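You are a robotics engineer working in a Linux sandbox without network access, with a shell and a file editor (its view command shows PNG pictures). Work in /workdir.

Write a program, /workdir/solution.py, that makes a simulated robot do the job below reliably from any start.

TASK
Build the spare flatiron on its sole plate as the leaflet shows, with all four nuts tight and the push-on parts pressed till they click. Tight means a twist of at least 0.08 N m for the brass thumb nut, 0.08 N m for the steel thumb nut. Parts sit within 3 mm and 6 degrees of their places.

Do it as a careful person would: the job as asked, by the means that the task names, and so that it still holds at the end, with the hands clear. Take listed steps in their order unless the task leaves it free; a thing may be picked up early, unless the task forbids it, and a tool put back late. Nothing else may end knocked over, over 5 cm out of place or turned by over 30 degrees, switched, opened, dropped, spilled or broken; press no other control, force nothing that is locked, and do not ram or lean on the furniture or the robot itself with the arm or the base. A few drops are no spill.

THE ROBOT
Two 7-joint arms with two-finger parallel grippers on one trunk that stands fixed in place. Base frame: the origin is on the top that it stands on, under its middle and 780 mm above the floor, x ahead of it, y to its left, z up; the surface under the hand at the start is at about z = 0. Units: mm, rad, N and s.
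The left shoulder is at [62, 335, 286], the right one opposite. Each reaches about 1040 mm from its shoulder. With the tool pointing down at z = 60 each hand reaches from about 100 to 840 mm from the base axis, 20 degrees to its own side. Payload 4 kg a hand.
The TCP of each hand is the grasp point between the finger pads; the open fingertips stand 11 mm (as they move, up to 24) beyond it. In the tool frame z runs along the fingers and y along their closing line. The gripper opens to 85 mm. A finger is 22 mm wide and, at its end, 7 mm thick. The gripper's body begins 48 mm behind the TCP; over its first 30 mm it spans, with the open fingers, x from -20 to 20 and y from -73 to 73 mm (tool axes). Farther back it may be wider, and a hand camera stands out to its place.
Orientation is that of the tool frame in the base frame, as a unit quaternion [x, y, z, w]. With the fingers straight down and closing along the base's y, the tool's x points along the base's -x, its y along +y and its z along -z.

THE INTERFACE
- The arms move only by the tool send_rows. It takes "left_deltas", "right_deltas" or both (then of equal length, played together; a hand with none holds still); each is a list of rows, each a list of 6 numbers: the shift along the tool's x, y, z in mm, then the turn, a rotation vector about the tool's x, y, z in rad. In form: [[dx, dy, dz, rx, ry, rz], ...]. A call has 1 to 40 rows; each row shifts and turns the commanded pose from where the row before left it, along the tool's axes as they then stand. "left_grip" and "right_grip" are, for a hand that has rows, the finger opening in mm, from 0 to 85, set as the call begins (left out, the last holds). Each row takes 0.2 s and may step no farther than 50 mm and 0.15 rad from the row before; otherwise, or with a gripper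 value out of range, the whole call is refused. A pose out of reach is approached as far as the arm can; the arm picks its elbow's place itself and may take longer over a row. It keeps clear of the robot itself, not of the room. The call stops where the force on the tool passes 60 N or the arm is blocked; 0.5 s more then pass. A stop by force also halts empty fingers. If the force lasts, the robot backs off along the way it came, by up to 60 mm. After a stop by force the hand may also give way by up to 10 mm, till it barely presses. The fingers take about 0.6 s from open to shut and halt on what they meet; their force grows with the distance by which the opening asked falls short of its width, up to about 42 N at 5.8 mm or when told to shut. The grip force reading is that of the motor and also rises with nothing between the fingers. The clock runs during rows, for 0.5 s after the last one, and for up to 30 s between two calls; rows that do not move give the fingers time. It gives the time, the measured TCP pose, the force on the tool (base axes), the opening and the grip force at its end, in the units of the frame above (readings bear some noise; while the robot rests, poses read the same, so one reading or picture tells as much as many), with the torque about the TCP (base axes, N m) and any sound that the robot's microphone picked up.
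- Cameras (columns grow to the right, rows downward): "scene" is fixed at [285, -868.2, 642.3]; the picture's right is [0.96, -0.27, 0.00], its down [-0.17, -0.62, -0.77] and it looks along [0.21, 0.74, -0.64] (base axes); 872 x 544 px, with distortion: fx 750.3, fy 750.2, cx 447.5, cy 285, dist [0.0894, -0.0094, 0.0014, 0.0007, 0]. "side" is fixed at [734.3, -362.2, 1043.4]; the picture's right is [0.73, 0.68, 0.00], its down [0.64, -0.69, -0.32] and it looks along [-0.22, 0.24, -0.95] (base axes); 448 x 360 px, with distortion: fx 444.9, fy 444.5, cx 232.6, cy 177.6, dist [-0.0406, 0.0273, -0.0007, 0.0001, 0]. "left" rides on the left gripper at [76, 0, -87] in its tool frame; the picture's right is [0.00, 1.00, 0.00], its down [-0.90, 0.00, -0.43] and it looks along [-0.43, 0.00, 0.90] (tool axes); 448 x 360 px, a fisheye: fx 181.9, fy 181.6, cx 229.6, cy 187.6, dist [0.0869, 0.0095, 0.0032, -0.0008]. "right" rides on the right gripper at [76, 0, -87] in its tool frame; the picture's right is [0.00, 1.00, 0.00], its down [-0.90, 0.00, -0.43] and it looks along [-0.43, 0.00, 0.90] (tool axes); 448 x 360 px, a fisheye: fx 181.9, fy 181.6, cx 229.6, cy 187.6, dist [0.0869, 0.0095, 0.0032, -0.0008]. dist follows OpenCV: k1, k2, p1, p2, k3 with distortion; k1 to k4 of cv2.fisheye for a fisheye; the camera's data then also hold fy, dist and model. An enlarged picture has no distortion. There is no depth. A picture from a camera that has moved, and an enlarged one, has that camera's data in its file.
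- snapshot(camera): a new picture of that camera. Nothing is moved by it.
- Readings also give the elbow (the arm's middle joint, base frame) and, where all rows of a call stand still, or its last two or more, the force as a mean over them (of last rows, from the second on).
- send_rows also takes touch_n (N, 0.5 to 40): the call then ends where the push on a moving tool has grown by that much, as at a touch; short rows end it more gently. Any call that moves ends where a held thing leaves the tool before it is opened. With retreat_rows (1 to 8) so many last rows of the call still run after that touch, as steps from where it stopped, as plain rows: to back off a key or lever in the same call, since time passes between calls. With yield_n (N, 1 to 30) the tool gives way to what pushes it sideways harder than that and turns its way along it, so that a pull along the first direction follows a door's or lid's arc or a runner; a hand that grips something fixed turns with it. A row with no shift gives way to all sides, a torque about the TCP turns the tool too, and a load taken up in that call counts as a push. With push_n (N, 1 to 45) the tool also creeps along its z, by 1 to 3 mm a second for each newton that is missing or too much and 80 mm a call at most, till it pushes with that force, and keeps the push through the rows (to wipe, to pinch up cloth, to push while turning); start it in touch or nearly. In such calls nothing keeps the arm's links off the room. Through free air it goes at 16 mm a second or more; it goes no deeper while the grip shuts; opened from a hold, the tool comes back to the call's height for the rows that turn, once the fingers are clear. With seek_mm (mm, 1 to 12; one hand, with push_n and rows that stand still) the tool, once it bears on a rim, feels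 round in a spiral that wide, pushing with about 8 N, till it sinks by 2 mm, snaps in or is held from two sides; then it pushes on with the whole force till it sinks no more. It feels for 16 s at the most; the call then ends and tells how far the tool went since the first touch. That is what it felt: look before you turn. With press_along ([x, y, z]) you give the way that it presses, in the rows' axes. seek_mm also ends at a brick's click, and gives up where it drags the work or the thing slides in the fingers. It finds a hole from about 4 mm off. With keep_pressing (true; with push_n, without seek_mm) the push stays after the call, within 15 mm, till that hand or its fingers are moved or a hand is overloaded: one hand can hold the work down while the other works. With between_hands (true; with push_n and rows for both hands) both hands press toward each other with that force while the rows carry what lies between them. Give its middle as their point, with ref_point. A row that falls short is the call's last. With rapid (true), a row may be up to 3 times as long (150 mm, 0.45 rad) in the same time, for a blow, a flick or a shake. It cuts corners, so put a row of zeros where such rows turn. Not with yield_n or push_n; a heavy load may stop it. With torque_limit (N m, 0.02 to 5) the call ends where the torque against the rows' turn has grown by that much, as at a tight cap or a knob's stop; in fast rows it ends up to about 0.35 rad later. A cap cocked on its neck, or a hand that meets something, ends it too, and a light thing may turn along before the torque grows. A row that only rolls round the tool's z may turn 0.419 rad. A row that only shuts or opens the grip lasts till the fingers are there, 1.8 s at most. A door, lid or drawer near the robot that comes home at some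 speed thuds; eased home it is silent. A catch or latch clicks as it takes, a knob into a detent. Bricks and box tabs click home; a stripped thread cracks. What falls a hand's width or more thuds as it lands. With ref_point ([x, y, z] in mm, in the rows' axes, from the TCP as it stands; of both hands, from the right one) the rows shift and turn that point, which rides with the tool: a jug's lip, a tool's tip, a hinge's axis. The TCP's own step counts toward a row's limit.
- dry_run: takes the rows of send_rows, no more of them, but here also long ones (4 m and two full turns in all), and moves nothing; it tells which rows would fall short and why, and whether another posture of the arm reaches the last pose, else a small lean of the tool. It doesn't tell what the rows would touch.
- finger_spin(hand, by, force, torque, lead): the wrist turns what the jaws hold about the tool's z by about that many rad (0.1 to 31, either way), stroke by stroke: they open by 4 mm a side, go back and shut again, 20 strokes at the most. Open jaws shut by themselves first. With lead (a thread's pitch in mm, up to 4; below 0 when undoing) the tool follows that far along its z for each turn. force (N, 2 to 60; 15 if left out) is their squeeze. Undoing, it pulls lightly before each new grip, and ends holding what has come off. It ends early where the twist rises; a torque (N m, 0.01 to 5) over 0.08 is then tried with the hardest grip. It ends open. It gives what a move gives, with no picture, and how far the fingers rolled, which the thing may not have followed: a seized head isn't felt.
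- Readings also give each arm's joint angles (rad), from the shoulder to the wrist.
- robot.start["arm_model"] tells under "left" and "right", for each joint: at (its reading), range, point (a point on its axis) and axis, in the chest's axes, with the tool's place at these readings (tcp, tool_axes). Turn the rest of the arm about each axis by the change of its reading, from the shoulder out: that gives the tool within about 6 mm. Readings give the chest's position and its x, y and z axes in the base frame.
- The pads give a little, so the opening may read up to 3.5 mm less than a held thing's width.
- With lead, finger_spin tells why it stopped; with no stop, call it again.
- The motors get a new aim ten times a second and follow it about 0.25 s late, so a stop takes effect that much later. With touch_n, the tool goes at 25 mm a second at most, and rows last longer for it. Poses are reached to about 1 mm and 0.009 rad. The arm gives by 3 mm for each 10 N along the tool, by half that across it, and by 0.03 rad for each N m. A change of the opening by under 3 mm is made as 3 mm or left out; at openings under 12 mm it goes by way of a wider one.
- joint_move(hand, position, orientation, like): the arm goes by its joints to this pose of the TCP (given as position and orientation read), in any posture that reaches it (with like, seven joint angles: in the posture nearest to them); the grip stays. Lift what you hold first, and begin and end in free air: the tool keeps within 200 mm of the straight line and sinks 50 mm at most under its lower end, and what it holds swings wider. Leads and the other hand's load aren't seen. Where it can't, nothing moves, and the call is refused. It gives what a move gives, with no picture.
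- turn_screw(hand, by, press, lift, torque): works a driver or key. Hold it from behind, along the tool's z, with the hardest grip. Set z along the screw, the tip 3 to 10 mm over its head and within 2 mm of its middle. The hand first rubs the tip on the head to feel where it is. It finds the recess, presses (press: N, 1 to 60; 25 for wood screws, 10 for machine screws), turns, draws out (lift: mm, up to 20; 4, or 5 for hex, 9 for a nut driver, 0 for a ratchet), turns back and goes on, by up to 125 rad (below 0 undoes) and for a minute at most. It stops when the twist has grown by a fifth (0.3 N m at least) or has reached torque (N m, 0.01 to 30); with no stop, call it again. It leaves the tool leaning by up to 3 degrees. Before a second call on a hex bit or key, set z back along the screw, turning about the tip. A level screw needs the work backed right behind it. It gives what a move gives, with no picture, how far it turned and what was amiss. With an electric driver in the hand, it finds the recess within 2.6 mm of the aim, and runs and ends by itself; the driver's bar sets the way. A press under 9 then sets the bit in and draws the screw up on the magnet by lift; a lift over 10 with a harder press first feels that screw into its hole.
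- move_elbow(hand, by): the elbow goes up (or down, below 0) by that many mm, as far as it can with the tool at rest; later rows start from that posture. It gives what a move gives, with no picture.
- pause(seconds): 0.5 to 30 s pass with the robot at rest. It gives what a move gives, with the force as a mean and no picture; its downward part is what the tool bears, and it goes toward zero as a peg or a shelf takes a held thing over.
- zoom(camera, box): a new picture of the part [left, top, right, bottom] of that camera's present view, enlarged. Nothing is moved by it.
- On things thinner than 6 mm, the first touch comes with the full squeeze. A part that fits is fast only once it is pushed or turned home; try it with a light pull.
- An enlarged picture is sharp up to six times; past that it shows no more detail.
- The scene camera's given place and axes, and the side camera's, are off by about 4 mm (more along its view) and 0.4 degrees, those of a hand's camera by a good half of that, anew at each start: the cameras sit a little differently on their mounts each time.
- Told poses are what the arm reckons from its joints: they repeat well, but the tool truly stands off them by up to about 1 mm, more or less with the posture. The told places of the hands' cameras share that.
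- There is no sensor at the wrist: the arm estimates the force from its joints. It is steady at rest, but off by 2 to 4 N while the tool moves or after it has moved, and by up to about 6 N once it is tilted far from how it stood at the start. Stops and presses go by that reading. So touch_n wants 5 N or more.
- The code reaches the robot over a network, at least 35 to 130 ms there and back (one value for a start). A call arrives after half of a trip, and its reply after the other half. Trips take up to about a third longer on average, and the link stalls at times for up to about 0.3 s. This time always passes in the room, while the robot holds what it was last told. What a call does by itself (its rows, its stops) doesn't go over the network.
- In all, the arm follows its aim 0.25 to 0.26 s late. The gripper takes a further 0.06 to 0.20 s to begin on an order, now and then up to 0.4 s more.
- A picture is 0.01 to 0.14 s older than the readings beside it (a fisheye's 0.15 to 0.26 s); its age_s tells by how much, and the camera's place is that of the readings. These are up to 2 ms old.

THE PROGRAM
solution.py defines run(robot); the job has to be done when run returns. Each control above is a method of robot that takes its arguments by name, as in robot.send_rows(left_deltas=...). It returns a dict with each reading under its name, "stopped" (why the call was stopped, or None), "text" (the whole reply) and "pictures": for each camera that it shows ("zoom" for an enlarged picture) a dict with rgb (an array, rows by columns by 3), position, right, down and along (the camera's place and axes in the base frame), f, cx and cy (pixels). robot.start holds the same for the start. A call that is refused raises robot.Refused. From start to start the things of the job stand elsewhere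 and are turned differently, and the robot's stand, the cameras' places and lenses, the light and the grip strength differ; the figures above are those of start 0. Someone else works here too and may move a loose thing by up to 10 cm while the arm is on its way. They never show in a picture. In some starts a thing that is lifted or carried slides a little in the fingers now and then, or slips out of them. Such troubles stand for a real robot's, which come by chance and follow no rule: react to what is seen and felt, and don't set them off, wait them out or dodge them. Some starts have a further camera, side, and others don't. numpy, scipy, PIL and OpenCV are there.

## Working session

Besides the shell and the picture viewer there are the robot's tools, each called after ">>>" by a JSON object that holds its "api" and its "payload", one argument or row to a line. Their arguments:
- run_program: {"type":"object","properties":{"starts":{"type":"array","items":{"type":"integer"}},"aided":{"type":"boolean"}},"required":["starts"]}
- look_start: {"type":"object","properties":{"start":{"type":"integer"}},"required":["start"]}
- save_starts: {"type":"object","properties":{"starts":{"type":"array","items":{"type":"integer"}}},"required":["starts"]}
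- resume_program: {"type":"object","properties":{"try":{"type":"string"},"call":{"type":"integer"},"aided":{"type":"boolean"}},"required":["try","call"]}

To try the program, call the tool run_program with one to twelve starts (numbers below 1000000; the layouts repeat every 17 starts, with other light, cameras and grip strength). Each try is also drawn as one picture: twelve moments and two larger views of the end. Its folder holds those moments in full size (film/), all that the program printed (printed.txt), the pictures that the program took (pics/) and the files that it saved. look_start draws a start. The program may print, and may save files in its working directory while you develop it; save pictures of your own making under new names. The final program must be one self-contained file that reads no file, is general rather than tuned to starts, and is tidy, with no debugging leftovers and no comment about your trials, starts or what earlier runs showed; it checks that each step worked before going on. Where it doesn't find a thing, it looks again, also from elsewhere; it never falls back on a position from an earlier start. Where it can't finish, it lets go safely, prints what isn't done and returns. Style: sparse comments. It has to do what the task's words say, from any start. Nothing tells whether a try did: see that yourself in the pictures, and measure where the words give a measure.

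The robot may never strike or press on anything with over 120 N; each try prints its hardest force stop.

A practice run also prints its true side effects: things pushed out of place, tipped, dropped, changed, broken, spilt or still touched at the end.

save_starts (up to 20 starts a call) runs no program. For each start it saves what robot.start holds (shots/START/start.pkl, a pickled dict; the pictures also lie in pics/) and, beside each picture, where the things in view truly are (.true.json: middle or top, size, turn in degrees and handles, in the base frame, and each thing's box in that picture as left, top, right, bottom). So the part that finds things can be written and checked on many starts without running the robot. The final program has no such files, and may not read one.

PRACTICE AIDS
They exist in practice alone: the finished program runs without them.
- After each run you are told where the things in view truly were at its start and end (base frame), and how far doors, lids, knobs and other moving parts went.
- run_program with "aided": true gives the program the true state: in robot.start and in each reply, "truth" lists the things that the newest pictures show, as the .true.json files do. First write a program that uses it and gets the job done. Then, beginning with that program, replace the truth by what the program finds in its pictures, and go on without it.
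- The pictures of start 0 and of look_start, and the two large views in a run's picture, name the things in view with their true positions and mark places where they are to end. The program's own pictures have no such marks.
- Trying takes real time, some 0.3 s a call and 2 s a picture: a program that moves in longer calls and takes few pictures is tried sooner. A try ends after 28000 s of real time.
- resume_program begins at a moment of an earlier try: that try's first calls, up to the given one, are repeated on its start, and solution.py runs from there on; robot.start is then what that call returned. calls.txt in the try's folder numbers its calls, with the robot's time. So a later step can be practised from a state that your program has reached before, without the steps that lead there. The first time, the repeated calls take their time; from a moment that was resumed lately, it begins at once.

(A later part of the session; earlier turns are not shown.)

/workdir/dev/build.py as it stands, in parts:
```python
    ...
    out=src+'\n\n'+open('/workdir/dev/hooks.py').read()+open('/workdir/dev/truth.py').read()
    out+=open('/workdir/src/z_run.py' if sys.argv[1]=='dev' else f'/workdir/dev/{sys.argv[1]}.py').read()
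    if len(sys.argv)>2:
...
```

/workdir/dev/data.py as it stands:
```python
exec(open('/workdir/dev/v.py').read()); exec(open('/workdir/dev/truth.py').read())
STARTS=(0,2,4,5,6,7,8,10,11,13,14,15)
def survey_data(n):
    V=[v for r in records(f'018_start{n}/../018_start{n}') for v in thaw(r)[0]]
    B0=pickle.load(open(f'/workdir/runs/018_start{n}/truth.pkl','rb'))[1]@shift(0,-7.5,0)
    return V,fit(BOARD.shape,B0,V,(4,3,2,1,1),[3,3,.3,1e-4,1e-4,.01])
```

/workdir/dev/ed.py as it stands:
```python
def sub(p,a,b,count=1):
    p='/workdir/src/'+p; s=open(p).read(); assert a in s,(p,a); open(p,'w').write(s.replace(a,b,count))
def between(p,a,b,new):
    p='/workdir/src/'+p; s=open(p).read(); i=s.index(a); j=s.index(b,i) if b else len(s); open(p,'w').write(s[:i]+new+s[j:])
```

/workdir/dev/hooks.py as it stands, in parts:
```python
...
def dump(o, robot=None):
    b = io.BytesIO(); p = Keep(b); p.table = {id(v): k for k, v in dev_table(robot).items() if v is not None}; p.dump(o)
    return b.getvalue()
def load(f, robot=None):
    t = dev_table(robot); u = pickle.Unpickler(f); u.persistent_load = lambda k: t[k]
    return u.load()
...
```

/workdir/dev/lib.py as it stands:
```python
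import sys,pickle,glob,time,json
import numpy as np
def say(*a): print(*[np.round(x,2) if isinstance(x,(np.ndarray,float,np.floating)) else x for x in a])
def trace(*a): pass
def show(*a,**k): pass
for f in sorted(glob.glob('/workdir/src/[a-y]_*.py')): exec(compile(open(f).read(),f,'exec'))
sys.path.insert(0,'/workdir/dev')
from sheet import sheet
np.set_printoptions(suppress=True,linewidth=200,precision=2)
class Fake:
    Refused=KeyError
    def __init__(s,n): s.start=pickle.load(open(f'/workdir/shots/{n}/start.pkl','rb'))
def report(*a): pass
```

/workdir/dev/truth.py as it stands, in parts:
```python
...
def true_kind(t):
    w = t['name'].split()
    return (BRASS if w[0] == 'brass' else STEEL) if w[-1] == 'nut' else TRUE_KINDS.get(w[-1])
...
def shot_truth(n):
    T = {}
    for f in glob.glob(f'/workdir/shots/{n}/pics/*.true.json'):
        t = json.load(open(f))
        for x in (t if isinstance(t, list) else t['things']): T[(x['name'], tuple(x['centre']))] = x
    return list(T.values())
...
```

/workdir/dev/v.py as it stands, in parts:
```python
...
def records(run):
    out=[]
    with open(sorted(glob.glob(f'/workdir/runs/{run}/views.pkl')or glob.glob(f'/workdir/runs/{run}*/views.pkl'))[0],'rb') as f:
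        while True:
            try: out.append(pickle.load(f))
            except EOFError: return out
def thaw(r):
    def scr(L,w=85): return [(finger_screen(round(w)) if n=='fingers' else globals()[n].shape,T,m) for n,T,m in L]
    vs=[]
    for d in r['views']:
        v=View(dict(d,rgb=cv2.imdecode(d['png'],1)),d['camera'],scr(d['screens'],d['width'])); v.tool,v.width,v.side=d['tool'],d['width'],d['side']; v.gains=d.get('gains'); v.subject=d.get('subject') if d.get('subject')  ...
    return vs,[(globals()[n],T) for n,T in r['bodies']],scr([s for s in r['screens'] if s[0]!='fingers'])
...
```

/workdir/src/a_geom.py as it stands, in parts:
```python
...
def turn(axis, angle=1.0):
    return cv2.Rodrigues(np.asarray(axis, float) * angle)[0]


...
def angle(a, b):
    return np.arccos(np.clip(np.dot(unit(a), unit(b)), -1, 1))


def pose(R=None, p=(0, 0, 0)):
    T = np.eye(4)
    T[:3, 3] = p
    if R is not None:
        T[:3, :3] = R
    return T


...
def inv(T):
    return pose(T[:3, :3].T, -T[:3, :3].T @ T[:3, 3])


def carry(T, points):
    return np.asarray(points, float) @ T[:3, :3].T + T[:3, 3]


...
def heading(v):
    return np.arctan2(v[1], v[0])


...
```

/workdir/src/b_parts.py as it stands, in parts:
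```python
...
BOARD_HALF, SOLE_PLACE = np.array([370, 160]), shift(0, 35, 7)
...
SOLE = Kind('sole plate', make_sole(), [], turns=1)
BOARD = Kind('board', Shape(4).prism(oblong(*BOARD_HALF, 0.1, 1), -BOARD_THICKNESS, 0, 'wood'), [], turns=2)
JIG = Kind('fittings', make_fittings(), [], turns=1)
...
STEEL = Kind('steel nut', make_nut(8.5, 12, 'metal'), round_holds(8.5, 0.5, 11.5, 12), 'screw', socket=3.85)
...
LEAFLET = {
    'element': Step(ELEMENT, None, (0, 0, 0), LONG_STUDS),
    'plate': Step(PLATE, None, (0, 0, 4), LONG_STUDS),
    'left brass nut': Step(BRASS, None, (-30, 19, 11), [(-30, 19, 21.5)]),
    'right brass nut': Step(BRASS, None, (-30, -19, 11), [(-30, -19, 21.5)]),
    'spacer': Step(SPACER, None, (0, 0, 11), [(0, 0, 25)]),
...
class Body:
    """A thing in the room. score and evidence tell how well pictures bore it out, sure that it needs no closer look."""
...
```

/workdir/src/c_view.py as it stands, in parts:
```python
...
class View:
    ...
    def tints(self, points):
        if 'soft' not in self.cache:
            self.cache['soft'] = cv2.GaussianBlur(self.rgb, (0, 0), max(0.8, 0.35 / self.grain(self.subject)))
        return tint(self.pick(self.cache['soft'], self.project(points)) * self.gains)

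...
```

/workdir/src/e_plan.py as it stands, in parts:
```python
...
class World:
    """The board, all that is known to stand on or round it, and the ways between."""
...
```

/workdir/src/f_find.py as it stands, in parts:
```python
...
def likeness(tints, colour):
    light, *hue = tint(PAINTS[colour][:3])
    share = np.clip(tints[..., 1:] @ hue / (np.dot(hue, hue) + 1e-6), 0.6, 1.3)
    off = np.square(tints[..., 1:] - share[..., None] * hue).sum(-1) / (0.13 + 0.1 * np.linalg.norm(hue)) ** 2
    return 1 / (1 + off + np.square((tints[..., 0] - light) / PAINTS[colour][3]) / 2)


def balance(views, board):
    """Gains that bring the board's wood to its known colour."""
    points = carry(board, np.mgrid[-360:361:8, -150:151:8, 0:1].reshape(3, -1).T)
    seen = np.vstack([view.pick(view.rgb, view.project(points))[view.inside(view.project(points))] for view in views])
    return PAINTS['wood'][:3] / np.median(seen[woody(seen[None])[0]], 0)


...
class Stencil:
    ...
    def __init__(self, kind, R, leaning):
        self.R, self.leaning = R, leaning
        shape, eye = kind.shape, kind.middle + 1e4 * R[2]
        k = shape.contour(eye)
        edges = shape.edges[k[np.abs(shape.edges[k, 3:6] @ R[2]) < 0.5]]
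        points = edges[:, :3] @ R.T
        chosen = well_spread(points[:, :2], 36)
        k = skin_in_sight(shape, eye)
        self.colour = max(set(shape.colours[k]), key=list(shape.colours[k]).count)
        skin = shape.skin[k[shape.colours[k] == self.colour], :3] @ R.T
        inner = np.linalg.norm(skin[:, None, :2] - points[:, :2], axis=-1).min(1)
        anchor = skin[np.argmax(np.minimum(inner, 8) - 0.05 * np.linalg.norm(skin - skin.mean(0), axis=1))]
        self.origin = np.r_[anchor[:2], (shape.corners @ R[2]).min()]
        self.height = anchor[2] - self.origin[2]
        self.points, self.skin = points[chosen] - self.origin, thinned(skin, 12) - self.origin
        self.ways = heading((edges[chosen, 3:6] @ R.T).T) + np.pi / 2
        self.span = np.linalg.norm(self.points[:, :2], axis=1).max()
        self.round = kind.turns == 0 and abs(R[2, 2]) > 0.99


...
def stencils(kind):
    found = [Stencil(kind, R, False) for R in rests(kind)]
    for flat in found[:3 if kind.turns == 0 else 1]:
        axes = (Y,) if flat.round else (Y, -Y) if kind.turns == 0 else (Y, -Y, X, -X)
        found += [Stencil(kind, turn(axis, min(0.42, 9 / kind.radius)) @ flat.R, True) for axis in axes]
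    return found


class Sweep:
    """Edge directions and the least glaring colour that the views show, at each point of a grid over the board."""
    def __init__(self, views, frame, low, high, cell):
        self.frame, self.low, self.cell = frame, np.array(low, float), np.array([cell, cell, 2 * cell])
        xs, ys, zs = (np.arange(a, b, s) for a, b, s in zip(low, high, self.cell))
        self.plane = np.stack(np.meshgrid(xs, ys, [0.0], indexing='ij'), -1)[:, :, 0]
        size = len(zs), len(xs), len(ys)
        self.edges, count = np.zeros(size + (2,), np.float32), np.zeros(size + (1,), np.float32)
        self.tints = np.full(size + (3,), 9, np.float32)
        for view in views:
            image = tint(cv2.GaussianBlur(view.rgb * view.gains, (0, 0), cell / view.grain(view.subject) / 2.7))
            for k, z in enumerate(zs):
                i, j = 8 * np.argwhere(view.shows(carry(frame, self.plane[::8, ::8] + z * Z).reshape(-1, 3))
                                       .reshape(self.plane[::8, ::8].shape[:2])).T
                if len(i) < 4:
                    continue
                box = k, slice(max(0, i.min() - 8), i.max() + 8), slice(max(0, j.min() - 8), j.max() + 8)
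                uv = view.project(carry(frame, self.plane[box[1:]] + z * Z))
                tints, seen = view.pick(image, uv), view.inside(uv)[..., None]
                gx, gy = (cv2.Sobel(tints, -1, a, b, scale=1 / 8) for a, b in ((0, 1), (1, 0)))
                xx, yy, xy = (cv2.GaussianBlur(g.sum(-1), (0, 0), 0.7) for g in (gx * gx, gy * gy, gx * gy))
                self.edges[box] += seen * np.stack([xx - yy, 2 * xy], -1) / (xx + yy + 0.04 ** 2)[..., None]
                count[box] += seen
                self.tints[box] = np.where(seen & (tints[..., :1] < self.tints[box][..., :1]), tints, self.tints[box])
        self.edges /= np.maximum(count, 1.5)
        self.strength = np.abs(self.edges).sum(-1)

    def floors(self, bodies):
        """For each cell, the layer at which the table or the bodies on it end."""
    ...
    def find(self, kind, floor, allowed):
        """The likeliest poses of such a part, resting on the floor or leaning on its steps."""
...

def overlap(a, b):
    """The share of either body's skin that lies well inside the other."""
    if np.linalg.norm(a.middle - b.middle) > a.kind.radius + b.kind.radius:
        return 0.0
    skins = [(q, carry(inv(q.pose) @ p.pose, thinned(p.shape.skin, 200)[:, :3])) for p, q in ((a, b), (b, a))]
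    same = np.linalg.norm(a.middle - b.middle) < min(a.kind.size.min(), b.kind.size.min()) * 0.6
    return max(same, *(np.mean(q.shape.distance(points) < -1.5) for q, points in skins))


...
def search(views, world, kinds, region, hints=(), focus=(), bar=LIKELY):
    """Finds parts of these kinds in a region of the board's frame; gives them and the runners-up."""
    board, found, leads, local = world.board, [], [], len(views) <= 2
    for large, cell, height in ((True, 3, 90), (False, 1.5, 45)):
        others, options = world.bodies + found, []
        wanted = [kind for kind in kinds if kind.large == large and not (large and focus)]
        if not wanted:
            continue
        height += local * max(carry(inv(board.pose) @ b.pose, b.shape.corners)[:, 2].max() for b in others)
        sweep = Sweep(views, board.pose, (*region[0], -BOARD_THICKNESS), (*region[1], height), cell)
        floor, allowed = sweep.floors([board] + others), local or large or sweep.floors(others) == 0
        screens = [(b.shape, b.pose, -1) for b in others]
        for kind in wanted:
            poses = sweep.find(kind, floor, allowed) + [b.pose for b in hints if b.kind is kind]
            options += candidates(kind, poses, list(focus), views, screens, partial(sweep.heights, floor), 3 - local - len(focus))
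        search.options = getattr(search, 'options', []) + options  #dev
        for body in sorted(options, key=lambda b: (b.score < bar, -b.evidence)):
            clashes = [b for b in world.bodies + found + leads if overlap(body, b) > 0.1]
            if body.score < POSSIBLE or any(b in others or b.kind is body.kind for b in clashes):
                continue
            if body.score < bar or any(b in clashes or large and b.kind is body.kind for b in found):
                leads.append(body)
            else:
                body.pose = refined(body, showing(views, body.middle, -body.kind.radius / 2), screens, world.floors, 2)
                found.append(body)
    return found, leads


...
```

View /workdir/pics/s.png

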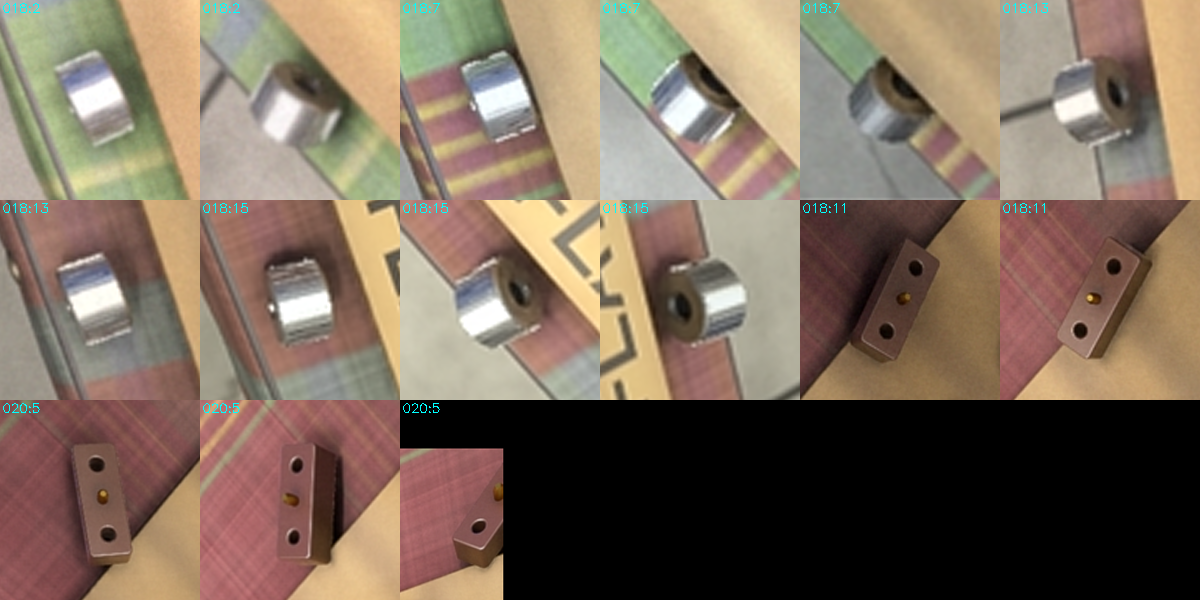

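```bash
cd /workdir && export OMP_NUM_THREADS=1 OPENBLAS_NUM_THREADS=1 && cat > dev/t_s4.py <<'E'
"""t_s4.py KIND 018:7 ...: why the sweep ranks the truth as it does"""
exec(open('/workdir/dev/data.py').read())
kind=globals()[sys.argv[1]]
for a in sys.argv[2:]:
    run,n=a.split(':'); n=int(n)
    if run=='018': V,B=survey_data(n)
    else: r=records(f'{run}_start{n}')[0]; V=thaw(r)[0]; B=[T for k,T,m in r['screens'] if k=='JIG'][0]
    g=balance(V,B)
    for v in V: v.gains=g
    tr=[t for t in shot_truth(n%17) if true_kind(t) is kind and (t['tilt'] or kind is not STEEL)]
    d=pickle.load(open(f'/tmp/opt_{run}_{n}.pkl','rb'))
    W=World([],B); W.bodies=[Body(JIG,B),Body(SOLE,B@SOLE_PLACE)]+[Body(globals()[k],T) for k,T,s,e in d['found'] if globals()[k].large]
    self=Sweep(V,B,(-440,-225,-9),(440,180,45),1.5)
    floor,allowed=self.floors([W.board]+W.bodies),self.floors(W.bodies)==0
    c=carry(inv(B),tr[0]['centre']); layers=np.arange(len(self.tints))
    print(a)
    for stencil in stencils(kind):
        paint=likeness(self.tints,stencil.colour).astype(np.float32)
        side = 2 * int(0.7 * stencil.span / self.cell[0]) + 1
        low, high = (grow(floor, np.ones((side, side))) for grow in (cv2.erode, cv2.dilate))
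        k = layers[:, None, None]
        free = (k >= low) & (k <= low + 1) & (high > low + 1) if stencil.leaning else (k == floor) | (k == high)
        top = np.minimum(layers + int(round(stencil.height / self.cell[2])), layers[-1])
        busy = np.array([cv2.blur(strength, (side, side)) for strength in self.strength])
        hope = ((paint * np.minimum(busy, 0.3))[top] * free * allowed).ravel()
        n = 1 if stencil.round else int(np.pi * stencil.span / self.cell[0] / 1.2)
        def score(cells):
            strides, scores = np.array([paint.shape[2], 1, paint[0].size]), []
            for yaw in np.arange(n) * 2 * np.pi / n:
                edge, skin = (cells[:, None] + np.round(p @ turn(Z, -yaw) / self.cell).astype(int) @ strides for p in (stencil.points, stencil.skin))
                ways = np.c_[np.cos(2 * (stencil.ways + yaw)), np.sin(2 * (stencil.ways + yaw))].astype(np.float32)
                outline = self.edges.reshape(-1, 2).take(edge, 0, mode='clip').reshape(len(cells), -1) @ ways.ravel()
                scores.append([outline / len(ways) , paint.take(skin, mode='clip').mean(1)])
            return np.array(scores)
        allc=np.flatnonzero((free*allowed).ravel()); places=np.transpose(np.unravel_index(allc, paint.shape))[:, [1, 2, 0]] * self.cell + self.low
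        near=allc[np.linalg.norm(places[:,:2]-c[:2],axis=1)<8]
        if not len(near): continue
        s=score(near); tot=s[:,0]*(0.3+s[:,1]); y,i=np.unravel_index(tot.argmax(),tot.shape)
        N=int(stencil.span * (3e3 if stencil.leaning else 1e4) / n); cells=np.flatnonzero(hope>0.03); cells=cells[np.argsort(-hope[cells])[:N]]
        s2=score(cells); t2=(s2[:,0]*(0.3+s2[:,1])).max(0); p2=np.transpose(np.unravel_index(cells, paint.shape))[:, [1, 2, 0]] * self.cell + self.low; tops=[]
        for _ in range(5):
            j=t2.argmax(); tops.append(t2[j]); t2[np.linalg.norm(p2[:,:2]-p2[j,:2],axis=1)<stencil.span]=-1
        kk,ii,jj=np.unravel_index(near[i],paint.shape)
        print(f"  tilt {np.degrees(angle(stencil.R[:,2],Z)):.0f} {stencil.colour} n{n} true {tot.max():.2f} outline {s[y,0,i]:.2f} paint {s[y,1,i]:.2f} hope {hope[near[i]]:.3f} (paint {paint[top[kk],ii,jj]:.2f} busy {busy[top[kk],ii,jj]:.2f}) rank {(hope>hope[near[i]]).sum()}/{N} of {len(allc)} tint {self.tints[top[kk],ii,jj]} tops",np.round(tops,2))
E
(python3 dev/t_s4.py STEEL 018:2 018:7 018:15 > /tmp/a.txt 2>&1 & python3 dev/t_s4.py BLOCK 018:11 020:5 > /tmp/b.txt 2>&1; wait); cut -c1-190 /tmp/a.txt | grep -v "tilt 24\|tilt 156"; cut -c1-190 /tmp/b.txt
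```

```text
018:2
  tilt 180 metal n1 true 0.40 outline 0.37 paint 0.77 hope 0.280 (paint 0.93 busy 0.62) rank 1481/112981 of 151055 tint [-0.17  0.02  0.02] tops [0.95 0.67 0.48 0.4  0.35]
  tilt 0 metal n1 true 0.44 outline 0.40 paint 0.79 hope 0.274 (paint 0.91 busy 0.54) rank 1661/132532 of 154928 tint [-0.29  0.    0.  ] tops [0.91 0.57 0.5  0.45 0.34]
  tilt 90 metal n19 true 0.55 outline 0.51 paint 0.77 hope 0.265 (paint 0.88 busy 0.67) rank 2360/5891 of 151055 tint [-0.1   0.02  0.01] tops [0.73 0.55 0.5  0.46 0.45]
  tilt 114 metal n20 true 0.32 outline 0.31 paint 0.72 hope 0.268 (paint 0.89 busy 0.66) rank 415/1791 of 50582 tint [-0.51 -0.    0.1 ] tops [0.44 0.39 0.39 0.33 0.29]
  tilt 66 metal n20 true 0.36 outline 0.35 paint 0.72 hope 0.279 (paint 0.93 busy 0.69) rank 218/1791 of 50582 tint [-0.16  0.02  0.02] tops [0.48 0.43 0.36 0.33 0.31]
018:7
  tilt 180 metal n1 true 0.34 outline 0.35 paint 0.65 hope 0.277 (paint 0.92 busy 0.62) rank 1700/112981 of 151105 tint [-0.4   0.07  0.06] tops [0.98 0.62 0.4  0.36 0.34]
  tilt 0 metal n1 true 0.36 outline 0.39 paint 0.64 hope 0.214 (paint 0.71 busy 0.43) rank 5535/132532 of 154950 tint [-0.56  0.1   0.13] tops [0.93 0.52 0.42 0.36 0.35]
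  tilt 90 metal n19 true 0.48 outline 0.45 paint 0.76 hope 0.285 (paint 0.95 busy 0.56) rank 1186/5891 of 151105 tint [-0.47  0.03  0.02] tops [0.64 0.62 0.59 0.48 0.43]
  tilt 114 metal n20 true 0.47 outline 0.49 paint 0.66 hope 0.251 (paint 0.84 busy 0.58) rank 753/1791 of 50204 tint [-0.65  0.02 -0.  ] tops [0.58 0.47 0.34 0.33 0.32]
  tilt 66 metal n20 true 0.51 outline 0.52 paint 0.69 hope 0.255 (paint 0.85 busy 0.60) rank 685/1791 of 50204 tint [-0.61  0.02 -0.  ] tops [0.62 0.51 0.39 0.36 0.31]
018:15
  tilt 180 metal n1 true 0.35 outline 0.37 paint 0.64 hope 0.179 (paint 0.60 busy 0.65) rank 9428/112981 of 149847 tint [-0.07  0.02 -0.06] tops [0.82 0.59 0.39 0.38 0.35]
  tilt 0 metal n1 true 0.38 outline 0.39 paint 0.67 hope 0.167 (paint 0.56 busy 0.56) rank 12234/132532 of 153297 tint [-0.49  0.16  0.07] tops [0.78 0.52 0.41 0.4  0.38]
  tilt 90 metal n19 true 0.48 outline 0.50 paint 0.67 hope 0.269 (paint 0.90 busy 0.67) rank 2103/5891 of 149847 tint [-0.27  0.03 -0.  ] tops [0.64 0.58 0.56 0.48 0.44]
  tilt 114 metal n20 true 0.17 outline 0.22 paint 0.49 hope 0.055 (paint 0.18 busy 0.61) rank 29894/1791 of 49188 tint [-0.69  0.3   0.19] tops [0.54 0.48 0.31 0.25 0.24]
  tilt 66 metal n20 true 0.16 outline 0.22 paint 0.42 hope 0.064 (paint 0.21 busy 0.66) rank 23127/1791 of 49188 tint [-0.74  0.27  0.18] tops [0.58 0.46 0.34 0.31 0.26]
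018:11
  tilt 0 brown n49 true 0.54 outline 0.62 paint 0.57 hope 0.173 (paint 0.58 busy 0.66) rank 43245/5767 of 180077 tint [-1.13  0.24  0.19] tops [0.42 0.37 0.34 0.34 0.34]
  tilt 90 brown n38 true 0.38 outline 0.40 paint 0.66 hope 0.026 (paint 0.09 busy 0.70) rank 156501/5875 of 169387 tint [-1.76  0.51  0.8 ] tops [0.47 0.45 0.44 0.4  0.4 ]
  tilt 90 brown n39 true 0.43 outline 0.46 paint 0.64 hope 0.026 (paint 0.09 busy 0.70) rank 156501/5805 of 169387 tint [-1.76  0.51  0.8 ] tops [0.49 0.48 0.48 0.46 0.44]
  tilt 136 brown n48 true 0.32 outline 0.33 paint 0.67 hope 0.238 (paint 0.79 busy 0.59) rank 9559/5753 of 176838 tint [-0.85  0.2   0.31] tops [0.68 0.68 0.67 0.62 0.62]
  tilt 136 brown n48 true 0.37 outline 0.39 paint 0.65 hope 0.238 (paint 0.79 busy 0.59) rank 9559/5753 of 176838 tint [-0.85  0.2   0.31] tops [0.72 0.71 0.65 0.65 0.64]
  tilt 162 brown n44 true 0.47 outline 0.51 paint 0.61 hope 0.153 (paint 0.51 busy 0.70) rank 48528/5732 of 173102 tint [-1.18  0.28  0.21] tops [0.36 0.35 0.35 0.33 0.32]
  tilt 162 brown n44 true 0.38 outline 0.50 paint 0.46 hope 0.185 (paint 0.62 busy 0.67) rank 34068/5854 of 176838 tint [-1.08  0.28  0.22] tops [0.39 0.37 0.36 0.35 0.34]
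  tilt 90 brown n22 true 0.28 outline 0.30 paint 0.64 hope 0.030 (paint 0.10 busy 0.56) rank 128717/5732 of 150442 tint [-2.18  0.32  0.2 ] tops [0.3  0.28 0.28 0.28 0.26]
  tilt 90 brown n22 true 0.28 outline 0.30 paint 0.64 hope 0.030 (paint 0.10 busy 0.56) rank 128717/5732 of 150442 tint [-2.18  0.32  0.2 ] tops [0.3  0.28 0.28 0.28 0.26]
  tilt 22 brown n48 true 0.47 outline 0.53 paint 0.58 hope 0.180 (paint 0.60 busy 0.63) rank 40891/1753 of 121812 tint [-1.11  0.23  0.19] tops [0.35 0.34 0.32 0.31 0.31]
  tilt 22 brown n48 true 0.47 outline 0.57 paint 0.52 hope 0.180 (paint 0.60 busy 0.61) rank 41015/1753 of 121812 tint [-1.11  0.25  0.22] tops [0.39 0.37 0.35 0.33 0.33]
  tilt 22 brown n46 true 0.37 outline 0.45 paint 0.52 hope 0.176 (paint 0.59 busy 0.69) rank 37305/1728 of 114160 tint [-1.12  0.23  0.18] tops [0.28 0.27 0.25 0.23 0.22]
  tilt 22 brown n46 true 0.37 outline 0.42 paint 0.58 hope 0.186 (paint 0.62 busy 0.68) rank 32712/1728 of 114160 tint [-1.08  0.29  0.23] tops [0.28 0.26 0.25 0.24 0.21]
020:5
  tilt 0 brown n49 true 0.42 outline 0.42 paint 0.71 hope 0.246 (paint 0.82 busy 0.57) rank 7821/5767 of 180074 tint [-0.92  0.38  0.33] tops [0.43 0.38 0.36 0.34 0.34]
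  tilt 90 brown n38 true 0.35 outline 0.38 paint 0.61 hope 0.065 (paint 0.22 busy 0.58) rank 108392/5875 of 169582 tint [-1.34  0.51  0.6 ] tops [0.52 0.47 0.47 0.44 0.43]
  tilt 90 brown n39 true 0.34 outline 0.36 paint 0.64 hope 0.224 (paint 0.75 busy 0.59) rank 16789/5805 of 169582 tint [-1.01  0.33  0.32] tops [0.55 0.49 0.48 0.47 0.46]
  tilt 136 brown n48 true 0.32 outline 0.32 paint 0.71 hope 0.208 (paint 0.69 busy 0.52) rank 24219/5753 of 176911 tint [-0.87  0.4   0.26] tops [0.67 0.65 0.65 0.63 0.61]
  tilt 136 brown n48 true 0.36 outline 0.35 paint 0.74 hope 0.235 (paint 0.78 busy 0.53) rank 11706/5753 of 176911 tint [-0.88  0.37  0.28] tops [0.71 0.7  0.68 0.63 0.62]
  tilt 162 brown n44 true 0.50 outline 0.49 paint 0.72 hope 0.055 (paint 0.18 busy 0.57) rank 126104/5732 of 173244 tint [-1.04  0.4   0.73] tops [0.39 0.38 0.36 0.34 0.33]
  tilt 162 brown n44 true 0.49 outline 0.50 paint 0.68 hope 0.219 (paint 0.73 busy 0.61) rank 18617/5854 of 176911 tint [-1.01  0.38  0.36] tops [0.38 0.37 0.37 0.34 0.34]
  tilt 90 brown n22 true 0.24 outline 0.22 paint 0.79 hope 0.056 (paint 0.21 busy 0.26) rank 104132/5732 of 150768 tint [-1.1   0.38  0.69] tops [0.32 0.29 0.27 0.25 0.24]
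  tilt 90 brown n22 true 0.24 outline 0.22 paint 0.79 hope 0.056 (paint 0.21 busy 0.26) rank 104132/5732 of 150768 tint [-1.1   0.38  0.69] tops [0.32 0.29 0.27 0.25 0.24]
  tilt 22 brown n48 true 0.41 outline 0.43 paint 0.65 hope 0.257 (paint 0.86 busy 0.60) rank 4612/1753 of 121856 tint [-0.89  0.38  0.34] tops [0.35 0.35 0.31 0.31 0.31]
  tilt 22 brown n48 true 0.42 outline 0.43 paint 0.67 hope 0.260 (paint 0.87 busy 0.58) rank 3972/1753 of 121856 tint [-0.89  0.38  0.34] tops [0.41 0.39 0.33 0.33 0.32]
  tilt 22 brown n46 true 0.46 outline 0.44 paint 0.74 hope 0.246 (paint 0.82 busy 0.60) rank 7501/1728 of 114390 tint [-0.93  0.37  0.33] tops [0.29 0.27 0.26 0.24 0.23]
  tilt 22 brown n46 true 0.44 outline 0.45 paint 0.66 hope 0.242 (paint 0.81 busy 0.56) rank 8800/1728 of 114390 tint [-0.95  0.38  0.35] tops [0.29 0.28 0.25 0.24 0.23]
```

```bash
cd /workdir && export OMP_NUM_THREADS=1 OPENBLAS_NUM_THREADS=1 && df -h /tmp /workdir | tail -2 && cat > dev/mk_sweeps.py <<'E'
exec(open('/workdir/dev/data.py').read())
NAME={o:k for k,o in globals().items() if isinstance(o,Kind) and k.isupper()}
for a in sys.argv[1:]:
    run,n=a.split(':'); n=int(n)
    if run=='018': V,B=survey_data(n)
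    else: r=records(f'{run}_start{n}')[0]; V=thaw(r)[0]; B=[T for k,T,m in r['screens'] if k=='JIG'][0]
    g=balance(V,B)
    for v in V: v.gains=g
    F=pickle.load(open(f'/tmp/found{n}.pkl','rb'))
    bodies=[Body(JIG,B),Body(SOLE,B@SOLE_PLACE)]+[Body(globals()[k],T) for k,T in F if globals()[k].large]
    s=Sweep(V,B,(-440,-225,-9),(440,180,45),1.5)
    truth=[(NAME[true_kind(t)],np.array(t['centre'],float),t['tilt']) for t in shot_truth(n) if not true_kind(t).large]
    truth+=[(k,carry(T,globals()[k].middle),90) for k,T in F if k in('SLEEVE','CAP') and k not in [t[0] for t in truth]]
    pickle.dump(dict(d=s.__dict__,floor=s.floors([Body(BOARD,B)]+bodies),allowed=s.floors(bodies)==0,truth=truth),open(f'/tmp/sweep_{run}_{n}.pkl','wb'))
E
(python3 dev/mk_sweeps.py 018:0 018:2 018:4 018:5 018:6 018:7 020:5 & python3 dev/mk_sweeps.py 018:8 018:10 018:11 018:13 018:14 018:15 020:2; wait); ls -la /tmp/sweep* | head -3
cat > dev/t_rank.py <<'E'
"""t_rank.py VARIANT [half]: rank of the true places among the sweep's proposals"""
exec(open('/workdir/dev/data.py').read())
exec(open(f'/workdir/dev/{sys.argv[1]}.py').read()) if sys.argv[1]!='src' else None
files=sorted(glob.glob('/tmp/sweep_*.pkl')); files=files[int(sys.argv[2])::2]; t0=time.time(); res={}
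for f in files:
    d=pickle.load(open(f,'rb')); s=Sweep.__new__(Sweep); s.__dict__=d['d']
    for name in dict.fromkeys(t[0] for t in d['truth']):
        if len(sys.argv)>3 and name not in sys.argv[3]: continue
        k=globals()[name]; places=[]
        for T in s.find(k,d['floor'],d['allowed']):
            m=carry(T,k.middle)
            if all(np.linalg.norm((m-p)[:2])>0.6*k.radius for p in places): places.append(m)
        for n,c,tilt in d['truth']:
            if n==name:
                r=[i for i,p in enumerate(places) if np.linalg.norm((p-c)[:2])<4+0.35*k.radius]
                res.setdefault(name,[]).append(str(r[0]) if r else 'X'+f[11:-4])
for n in sorted(res): print(n,*res[n])
print(f'{(time.time()-t0)/len(files):.0f}s each')
E
(python3 dev/t_rank.py src 0 > /tmp/a.txt & python3 dev/t_rank.py src 1 > /tmp/b.txt; wait); paste /tmp/a.txt /tmp/b.txt
```

```text
/dev/vda        252G  3.9G   78G   5% /
/dev/vda        252G  3.9G   78G   5% /
-rw-r--r-- 1 agent agent 72590148 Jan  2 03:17 /tmp/sweep_018_0.pkl
-rw-r--r-- 1 agent agent 72590081 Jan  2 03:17 /tmp/sweep_018_10.pkl
-rw-r--r-- 1 agent agent 72590148 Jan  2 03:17 /tmp/sweep_018_11.pkl
BLOCK 0 X018_11 0 0 5 0 0	BLOCK 5 3 0 1 0 1 X020_5
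BRASS 1 0 1 0 1 0 0 3 0 1 0 1 0 3	BRASS 1 0 1 0 0 1 0 1 0 1 0 1 0 1
BULB 3 2 2 2 2 2 3	BULB 3 1 2 2 2 3 2
CAP 0 0 0 0 0 0 0	CAP 0 0 0 0 0 0 0
FUSE 0 0 0 0 0 0 0	FUSE 0 0 0 0 0 0 0
KNOB 0 0 0 0 0 0 0	KNOB 0 0 0 0 0 0 0
SLEEVE 0 0 0 0 0 0	SLEEVE 0 0 0 0 0 0
SPACER 0 1 0 0 0 0 0	SPACER 0 0 0 0 0 0 0
SPINDLE 0 0 0 0 1 0 0	SPINDLE 0 0 0 0 0 0 1
STEEL 1 0 1 0 1 0 0 2 1 0 0 4 0 2	STEEL 0 1 0 2 X018_15 0 0 1 1 0 0 1 1 0
THERMOSTAT 0 0 0 0 0 0 0	THERMOSTAT 0 0 0 0 0 0 0
4s each	4s each
```

```bash
cd /workdir && export OMP_NUM_THREADS=1 OPENBLAS_NUM_THREADS=1 && cat > dev/r1.py <<'E'
import os
P=eval(os.environ.get('P','{}'))
def find(self, kind, floor, allowed):
    found, paints = [], {}
    layers = np.arange(len(self.tints))
    for stencil in stencils(kind):
        if stencil.colour not in paints:
            paints[stencil.colour] = likeness(self.tints, stencil.colour).astype(np.float32)
        paint = paints[stencil.colour]
        side = 2 * int(P.get('side',0.7) * stencil.span / self.cell[0]) + 1
        low, high = (grow(floor, np.ones((side, side))) for grow in (cv2.erode, cv2.dilate))
        k = layers[:, None, None]
        free = (k >= low) & (k <= low + 1) & (high > low + 1) if stencil.leaning else (k == floor) | (k == high)
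        top = np.minimum(layers + int(round(stencil.height / self.cell[2])), layers[-1])
        if P.get('busy',0)==0: busy = np.minimum(np.array([cv2.blur(strength, (side, side)) for strength in self.strength]),.3)
        else:
            if not hasattr(self,'s2'): self.s2=np.linalg.norm(self.edges,axis=-1)**P.get('pw',2); self.e2=self.edges*(np.linalg.norm(self.edges,axis=-1)**(P.get('pw',2)-1))[...,None]
            busy=np.array([cv2.blur(a,(side,side))-P.get('iso',1)*np.linalg.norm(cv2.blur(e,(side,side)),axis=-1) for a,e in zip(self.s2,self.e2)])
        hope = (((paint+P.get('p0',0)) * busy)[top] * free * allowed).ravel()
        n = 1 if stencil.round else int(np.pi * stencil.span / self.cell[0] / 1.2)
        cells = np.flatnonzero(hope > 0.01)
        cells = cells[np.argsort(-hope[cells])[:int(P.get('N',1)*stencil.span * (3e3 if stencil.leaning else 1e4) / n)]]
        if not len(cells):
            continue
        strides, scores = np.array([paint.shape[2], 1, paint[0].size]), []
        main = np.angle(np.exp(2j * stencil.ways).sum()) / 2
        shares = np.square([np.cos(stencil.ways - main), np.sin(stencil.ways - main)]).T + P.get('mix',0.0)
        shares /= shares.sum(0)
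        for yaw in np.arange(n) * 2 * np.pi / n:
            edge, skin = (cells[:, None] + np.round(p @ turn(Z, -yaw) / self.cell).astype(int) @ strides
                          for p in (stencil.points, stencil.skin))
            ways = np.c_[np.cos(2 * (stencil.ways + yaw)), np.sin(2 * (stencil.ways + yaw))]
            outline = self.edges.reshape(-1, 2).take(edge, 0, mode='clip').reshape(len(cells), -1) @ (ways[:,:,None]*shares[:,None]).reshape(-1,2).astype(np.float32)
            scores.append(outline.min(1) * (P.get('c0',0.3) + paint.take(skin, mode='clip').mean(1))-P.get('lean',0)*stencil.leaning)
        scores = np.array(scores)
        places = np.transpose(np.unravel_index(cells, paint.shape))[:, [1, 2, 0]] * self.cell + self.low
        for _ in range(6):
            a, k = np.unravel_index(scores.argmax(), scores.shape)
            T = self.frame @ pose(turn(Z, a * 2 * np.pi / n), places[k]) @ pose(stencil.R, -stencil.origin)
            found.append((scores[a, k], T))
            scores[:, np.linalg.norm(places[:, :2] - places[k, :2], axis=1) < stencil.span] = -1
    return [T for score, T in sorted(found, key=lambda f: -f[0]) if score > 0.15]
Sweep.find=find
E
for P in "dict()" "dict(busy=1)" "dict(busy=1,mix=.15,N=2)" "dict(busy=1,mix=.15,N=2,p0=.3)" "dict(busy=1,mix=.15,N=2,p0=.3,side=1)"; do export P; echo $P; (python3 dev/t_rank.py r1 0 BLOCK,BRASS,BULB,STEEL,SPINDLE,SLEEVE > /tmp/a.txt & python3 dev/t_rank.py r1 1 BLOCK,BRASS,BULB,STEEL,SPINDLE,SLEEVE > /tmp/b.txt; wait); paste /tmp/a.txt /tmp/b.txt; done
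```

```text
dict()
BLOCK 0 X018_11 0 0 4 0 0	BLOCK 2 0 0 0 0 0 11
BRASS 1 0 1 0 1 0 0 4 0 1 0 1 0 4	BRASS 1 0 1 0 0 1 0 1 0 1 0 1 0 1
BULB 3 3 2 4 2 2 4	BULB 4 1 2 2 3 3 3
SLEEVE 0 0 0 0 0 0	SLEEVE 0 0 0 0 0 0
SPINDLE 0 0 0 0 1 0 0	SPINDLE 0 1 0 0 0 0 1
STEEL 1 0 1 0 1 0 0 3 1 0 0 3 0 3	STEEL 0 1 0 2 4 0 0 1 1 0 0 1 1 0
3s each	3s each
dict(busy=1)
BLOCK 0 13 0 0 0 0 0	BLOCK 0 0 0 0 0 0 2
BRASS 1 0 1 0 1 0 0 5 0 1 0 1 0 6	BRASS 1 0 1 0 0 1 0 1 0 1 0 1 0 1
BULB 3 3 2 4 2 2 4	BULB 4 1 2 2 3 3 3
SLEEVE 0 0 0 0 0 0	SLEEVE 0 0 0 0 0 0
SPINDLE 0 2 0 X018_2 2 0 X020_2	SPINDLE 0 1 0 1 1 0 2
STEEL 1 0 1 0 1 0 0 3 1 0 0 3 0 3	STEEL 0 1 0 3 4 0 0 1 1 0 0 1 1 0
4s each	4s each
dict(busy=1,mix=.15,N=2)
BLOCK 0 5 0 0 4 2 0	BLOCK 1 0 0 0 0 0 7
BRASS 1 0 1 0 1 0 0 5 0 1 0 1 0 6	BRASS 1 0 1 0 0 1 0 1 0 1 0 1 0 1
BULB 3 3 2 4 2 2 4	BULB 4 1 2 2 3 3 2
SLEEVE 0 0 0 0 0 0	SLEEVE 0 0 0 0 0 0
SPINDLE 0 0 0 0 1 0 0	SPINDLE 0 1 0 0 0 0 2
STEEL 1 0 1 0 1 0 0 3 1 0 0 3 0 3	STEEL 0 1 0 4 4 0 0 1 1 0 0 1 1 0
5s each	5s each
dict(busy=1,mix=.15,N=2,p0=.3)
BLOCK 0 4 0 0 5 5 0	BLOCK 1 0 0 0 0 0 6
BRASS 1 0 1 0 1 0 0 5 0 1 0 1 0 6	BRASS 1 0 1 0 0 1 0 1 0 1 0 1 0 1
BULB 3 3 2 4 2 2 4	BULB 4 1 2 2 3 3 2
SLEEVE 0 0 0 0 0 0	SLEEVE 0 0 0 0 0 0
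SPINDLE 0 X018_11 0 X018_2 2 0 X020_2	SPINDLE 0 1 0 0 0 0 2
STEEL 1 0 1 0 1 0 0 3 1 0 0 3 0 3	STEEL 0 1 0 4 4 0 0 1 1 0 0 1 1 0
5s each	5s each
dict(busy=1,mix=.15,N=2,p0=.3,side=1)
BLOCK 0 10 0 0 6 0 0	BLOCK 1 0 0 0 0 0 6
BRASS 1 0 1 0 1 0 0 7 0 1 0 1 0 9	BRASS 1 0 1 0 0 1 0 1 0 1 0 1 0 1
BULB 3 3 2 4 2 2 4	BULB 4 1 2 2 3 3 2
SLEEVE 0 0 0 0 0 0	SLEEVE 0 0 0 0 0 0
SPINDLE 0 X018_11 0 X018_2 1 0 X020_2	SPINDLE 0 X018_13 0 0 0 0 2
STEEL 1 0 1 0 1 0 0 3 1 0 0 3 0 3	STEEL 0 1 0 4 4 0 0 1 1 0 0 1 1 0
6s each	6s each
```

```bash
cd /workdir && export OMP_NUM_THREADS=1 OPENBLAS_NUM_THREADS=1 && for P in "dict(busy=1,N=3)" "dict(busy=1,N=3,pw=1)" "dict(busy=1,N=3,pw=1,iso=0)" "dict(busy=1,N=3,pw=1,c0=.15,mix=.05)" "dict(busy=1,N=3,pw=1,c0=.15,lean=.04)"; do export P; echo $P; (python3 dev/t_rank.py r1 0 BLOCK,BRASS,BULB,STEEL,SPINDLE,SLEEVE > /tmp/a.txt & python3 dev/t_rank.py r1 1 BLOCK,BRASS,BULB,STEEL,SPINDLE,SLEEVE > /tmp/b.txt; wait); paste /tmp/a.txt /tmp/b.txt | grep -v "SLEEVE 0 0 0 0 0 0.SLEEVE 0 0 0 0 0 0"; done
```

```text
dict(busy=1,N=3)
BLOCK 0 0 0 0 0 0 0	BLOCK 0 0 0 0 0 0 2
BRASS 1 0 1 0 1 0 0 5 0 1 0 1 0 6	BRASS 1 0 1 0 0 1 0 1 0 1 0 1 0 1
BULB 3 3 2 4 2 2 4	BULB 4 1 2 2 3 3 3
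SPINDLE 0 0 0 0 2 0 0	SPINDLE 0 1 0 0 1 0 2
STEEL 1 0 1 0 1 0 0 3 1 0 0 3 0 3	STEEL 0 1 0 3 4 0 0 1 1 0 0 1 1 0
6s each	7s each
dict(busy=1,N=3,pw=1)
BLOCK 0 0 0 0 0 0 0	BLOCK 0 0 0 0 0 0 2
BRASS 1 0 1 0 1 0 0 5 0 1 0 1 0 6	BRASS 1 0 1 0 0 1 0 1 0 1 0 1 0 1
BULB 3 3 2 4 2 2 4	BULB 4 1 2 2 3 3 3
SPINDLE 0 0 0 0 2 0 0	SPINDLE 0 1 0 0 1 0 2
STEEL 1 0 1 0 1 0 0 3 1 0 0 3 0 3	STEEL 0 1 0 3 4 0 0 1 1 0 0 1 1 0
7s each	7s each
dict(busy=1,N=3,pw=1,iso=0)
BLOCK 0 0 0 0 10 0 0	BLOCK 0 0 0 0 0 0 9
BRASS 1 0 1 0 1 0 0 5 0 1 0 1 0 5	BRASS 1 0 1 0 0 1 0 1 0 1 0 1 0 1
BULB 3 3 2 4 2 2 4	BULB 4 1 2 2 3 3 3
SPINDLE 0 0 0 0 2 0 0	SPINDLE 0 1 0 0 0 0 2
STEEL 1 0 1 0 1 0 0 3 1 0 0 3 0 3	STEEL 0 1 0 2 4 0 0 1 1 0 0 1 1 0
7s each	7s each
dict(busy=1,N=3,pw=1,c0=.15,mix=.05)
BLOCK 0 2 0 0 2 0 0	BLOCK 0 0 0 0 0 0 6
BRASS 1 0 1 0 1 0 0 4 0 1 0 1 0 4	BRASS 1 0 1 0 0 1 0 1 0 1 0 1 0 1
BULB 3 3 2 4 2 2 4	BULB 3 1 2 2 3 3 2
SPINDLE 0 0 0 0 1 0 0	SPINDLE 0 1 0 0 0 0 2
STEEL 1 0 1 0 1 0 0 2 1 0 0 3 0 3	STEEL 0 1 0 2 4 0 0 1 1 0 0 1 1 0
7s each	7s each
dict(busy=1,N=3,pw=1,c0=.15,lean=.04)
BLOCK 0 0 0 0 0 0 0	BLOCK 0 0 0 0 0 0 2
BRASS 1 0 1 0 1 0 0 7 0 1 0 1 0 7	BRASS 1 0 1 0 0 1 0 1 0 1 0 1 0 1
BULB 3 3 2 4 2 2 4	BULB 3 1 2 2 3 3 2
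SPINDLE 0 0 0 0 1 0 0	SPINDLE 0 1 0 0 0 0 1
STEEL 1 0 1 0 1 0 0 2 1 0 0 3 0 3	STEEL 0 1 0 2 4 0 0 1 1 0 0 1 1 0
7s each	7s each
```

```bash
cd /workdir && export OMP_NUM_THREADS=1 OPENBLAS_NUM_THREADS=1 && python3 - <<'E'
exec(open('dev/ed.py').read())
f='f_find.py'
sub(f,"""        self.ways = heading((edges[chosen, 3:6] @ R.T).T) + np.pi / 2
""","""        self.ways = heading((edges[chosen, 3:6] @ R.T).T) + np.pi / 2
        along = np.cos(self.ways - np.angle(np.exp(2j * self.ways).sum()) / 2) ** 2
        self.shares = np.c_[along / along.sum(), (1 - along) / (1 - along).sum()]
""")
sub(f,"self.strength = np.abs(self.edges).sum(-1)","self.strength = np.linalg.norm(self.edges, axis=-1)")
between(f,"    def find(self, kind, floor, allowed):","def overlap(",'''    def scores(self, stencil, paint, cells, yaw):
        """How well the stencil fits at each cell, by its colour and its edges in their weaker direction."""
        strides = np.array([paint.shape[2], 1, paint[0].size])
        edge, skin = (cells[:, None] + np.round(p @ turn(Z, -yaw) / self.cell).astype(int) @ strides
                      for p in (stencil.points, stencil.skin))
        ways = np.c_[np.cos(2 * (stencil.ways + yaw)), np.sin(2 * (stencil.ways + yaw))]
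        ways = (ways[..., None] * stencil.shares[:, None]).reshape(-1, 2).astype(np.float32)
        outline = self.edges.reshape(-1, 2).take(edge, 0, mode='clip').reshape(len(cells), -1) @ ways
        return outline.min(1) * (0.2 + paint.take(skin, mode='clip').mean(1))

    def find(self, kind, floor, allowed):
        """The likeliest poses of such a part, resting on the floor or leaning on its steps."""
        paints = {colour: likeness(self.tints, colour).astype(np.float32) for colour in {s.colour for s in stencils(kind)}}
        found, layers = [], np.arange(len(self.tints))
        for stencil in stencils(kind):
            paint, k = paints[stencil.colour], layers[:, None, None]
            window = (2 * int(0.7 * stencil.span / self.cell[0]) + 1,) * 2
            low, high = (grow(floor, np.ones(window)) for grow in (cv2.erode, cv2.dilate))
            free = (k >= low) & (k <= low + 1) & (high > low + 1) if stencil.leaning else (k == floor) | (k == high)
            top = np.minimum(layers + int(round(stencil.height / self.cell[2])), layers[-1])
            busy = np.array([cv2.blur(strength, window) - np.linalg.norm(cv2.blur(edges, window), axis=-1)
                             for strength, edges in zip(self.strength, self.edges)])
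            hope = ((paint * busy)[top] * free * allowed).ravel()
            n = 1 if stencil.round else int(np.pi * stencil.span / self.cell[0] / 1.2)
            cells = np.flatnonzero(hope > 0.01)
            cells = cells[np.argsort(-hope[cells])[:int((1.4e4 if stencil.leaning else 4.5e4) * min(1, 15 / n))]]
            if not len(cells):
                continue
            scores = np.array([self.scores(stencil, paint, cells, a * 2 * np.pi / n) for a in range(n)])
            places = np.transpose(np.unravel_index(cells, paint.shape))[:, [1, 2, 0]] * self.cell + self.low
            for _ in range(6):
                a, k = np.unravel_index(scores.argmax(), scores.shape)
                T = self.frame @ pose(turn(Z, a * 2 * np.pi / n), places[k]) @ pose(stencil.R, -stencil.origin)
                found.append((scores[a, k], T))
                scores[:, np.linalg.norm(places[:, :2] - places[k, :2], axis=1) < stencil.span] = -1
        poses = []
        for score, T in sorted(found, key=lambda f: -f[0]):
            twins = sum(np.linalg.norm((carry(T, kind.middle) - carry(F, kind.middle))[:2]) < 0.6 * kind.radius for F in poses)
            if score > 0.15 and twins < 2 + 2 * kind.large:
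                poses.append(T)
        return poses[:8 if kind.large else 18]


''')
sub(f,"partial(sweep.heights, floor), 3 - local - len(focus))","partial(sweep.heights, floor),\n                                  2 - len(focus) if large or focus else 3 if local else 5)")
E
grep -n "min(1, 15 / n)" src/f_find.py | cut -c1-60; python3 - <<'E'
exec(open('/workdir/dev/lib.py').read())
for k in dict.fromkeys(s.kind for s in LEAFLET.values()):
    c=3 if k.large else 1.5
    print(k.name,[(1 if s.round else int(np.pi*s.span/c/1.2), int(3*s.span*(3e3 if s.leaning else 1e4)/(1 if s.round else int(np.pi*s.span/c/1.2)))) for s in stencils(k)][:4], len(stencils(k)))
E
```

```text
189:            cells = cells[np.argsort(-hope[cells])[:int(
heating element [(66, 34402), (66, 10411), (65, 10465), (66, 10455)] 5
pressure plate [(66, 34402), (66, 10411), (66, 10358), (65, 10464)] 5
brass nut [(1, 319377), (1, 373754), (16, 18233), (27, 5260)] 7
spacer [(1, 383412), (1, 383412), (15, 17941), (20, 5189)] 7
thermostat [(42, 17562), (42, 17233), (61, 17455), (61, 17455)] 8
spindle [(32, 17345), (1, 322635), (34, 5254), (29, 5234)] 5
terminal block [(49, 17303), (38, 17626), (39, 17417), (48, 17259)] 13
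fuse [(1, 322635), (16, 17284), (1, 321869), (23, 5296)] 7
cover [(100, 34438), (97, 10394), (102, 10387), (100, 10314)] 5
deck [(78, 34523), (78, 10347), (78, 10409), (78, 10396)] 5
steel nut [(1, 338943), (1, 397596), (19, 17673), (30, 5231)] 7
knob [(1, 719621), (1, 719621), (53, 17244), (37, 5287)] 7
handle [(75, 34580), (75, 34580), (64, 34798), (69, 34450)] 8
bulb [(23, 17418), (1, 188411), (24, 5216), (22, 5296)] 5
cord sleeve [(48, 17258), (1, 225858), (1, 314300), (45, 5168)] 7
lamp cap [(27, 17433), (1, 377679), (1, 377224), (30, 5197)] 7
```

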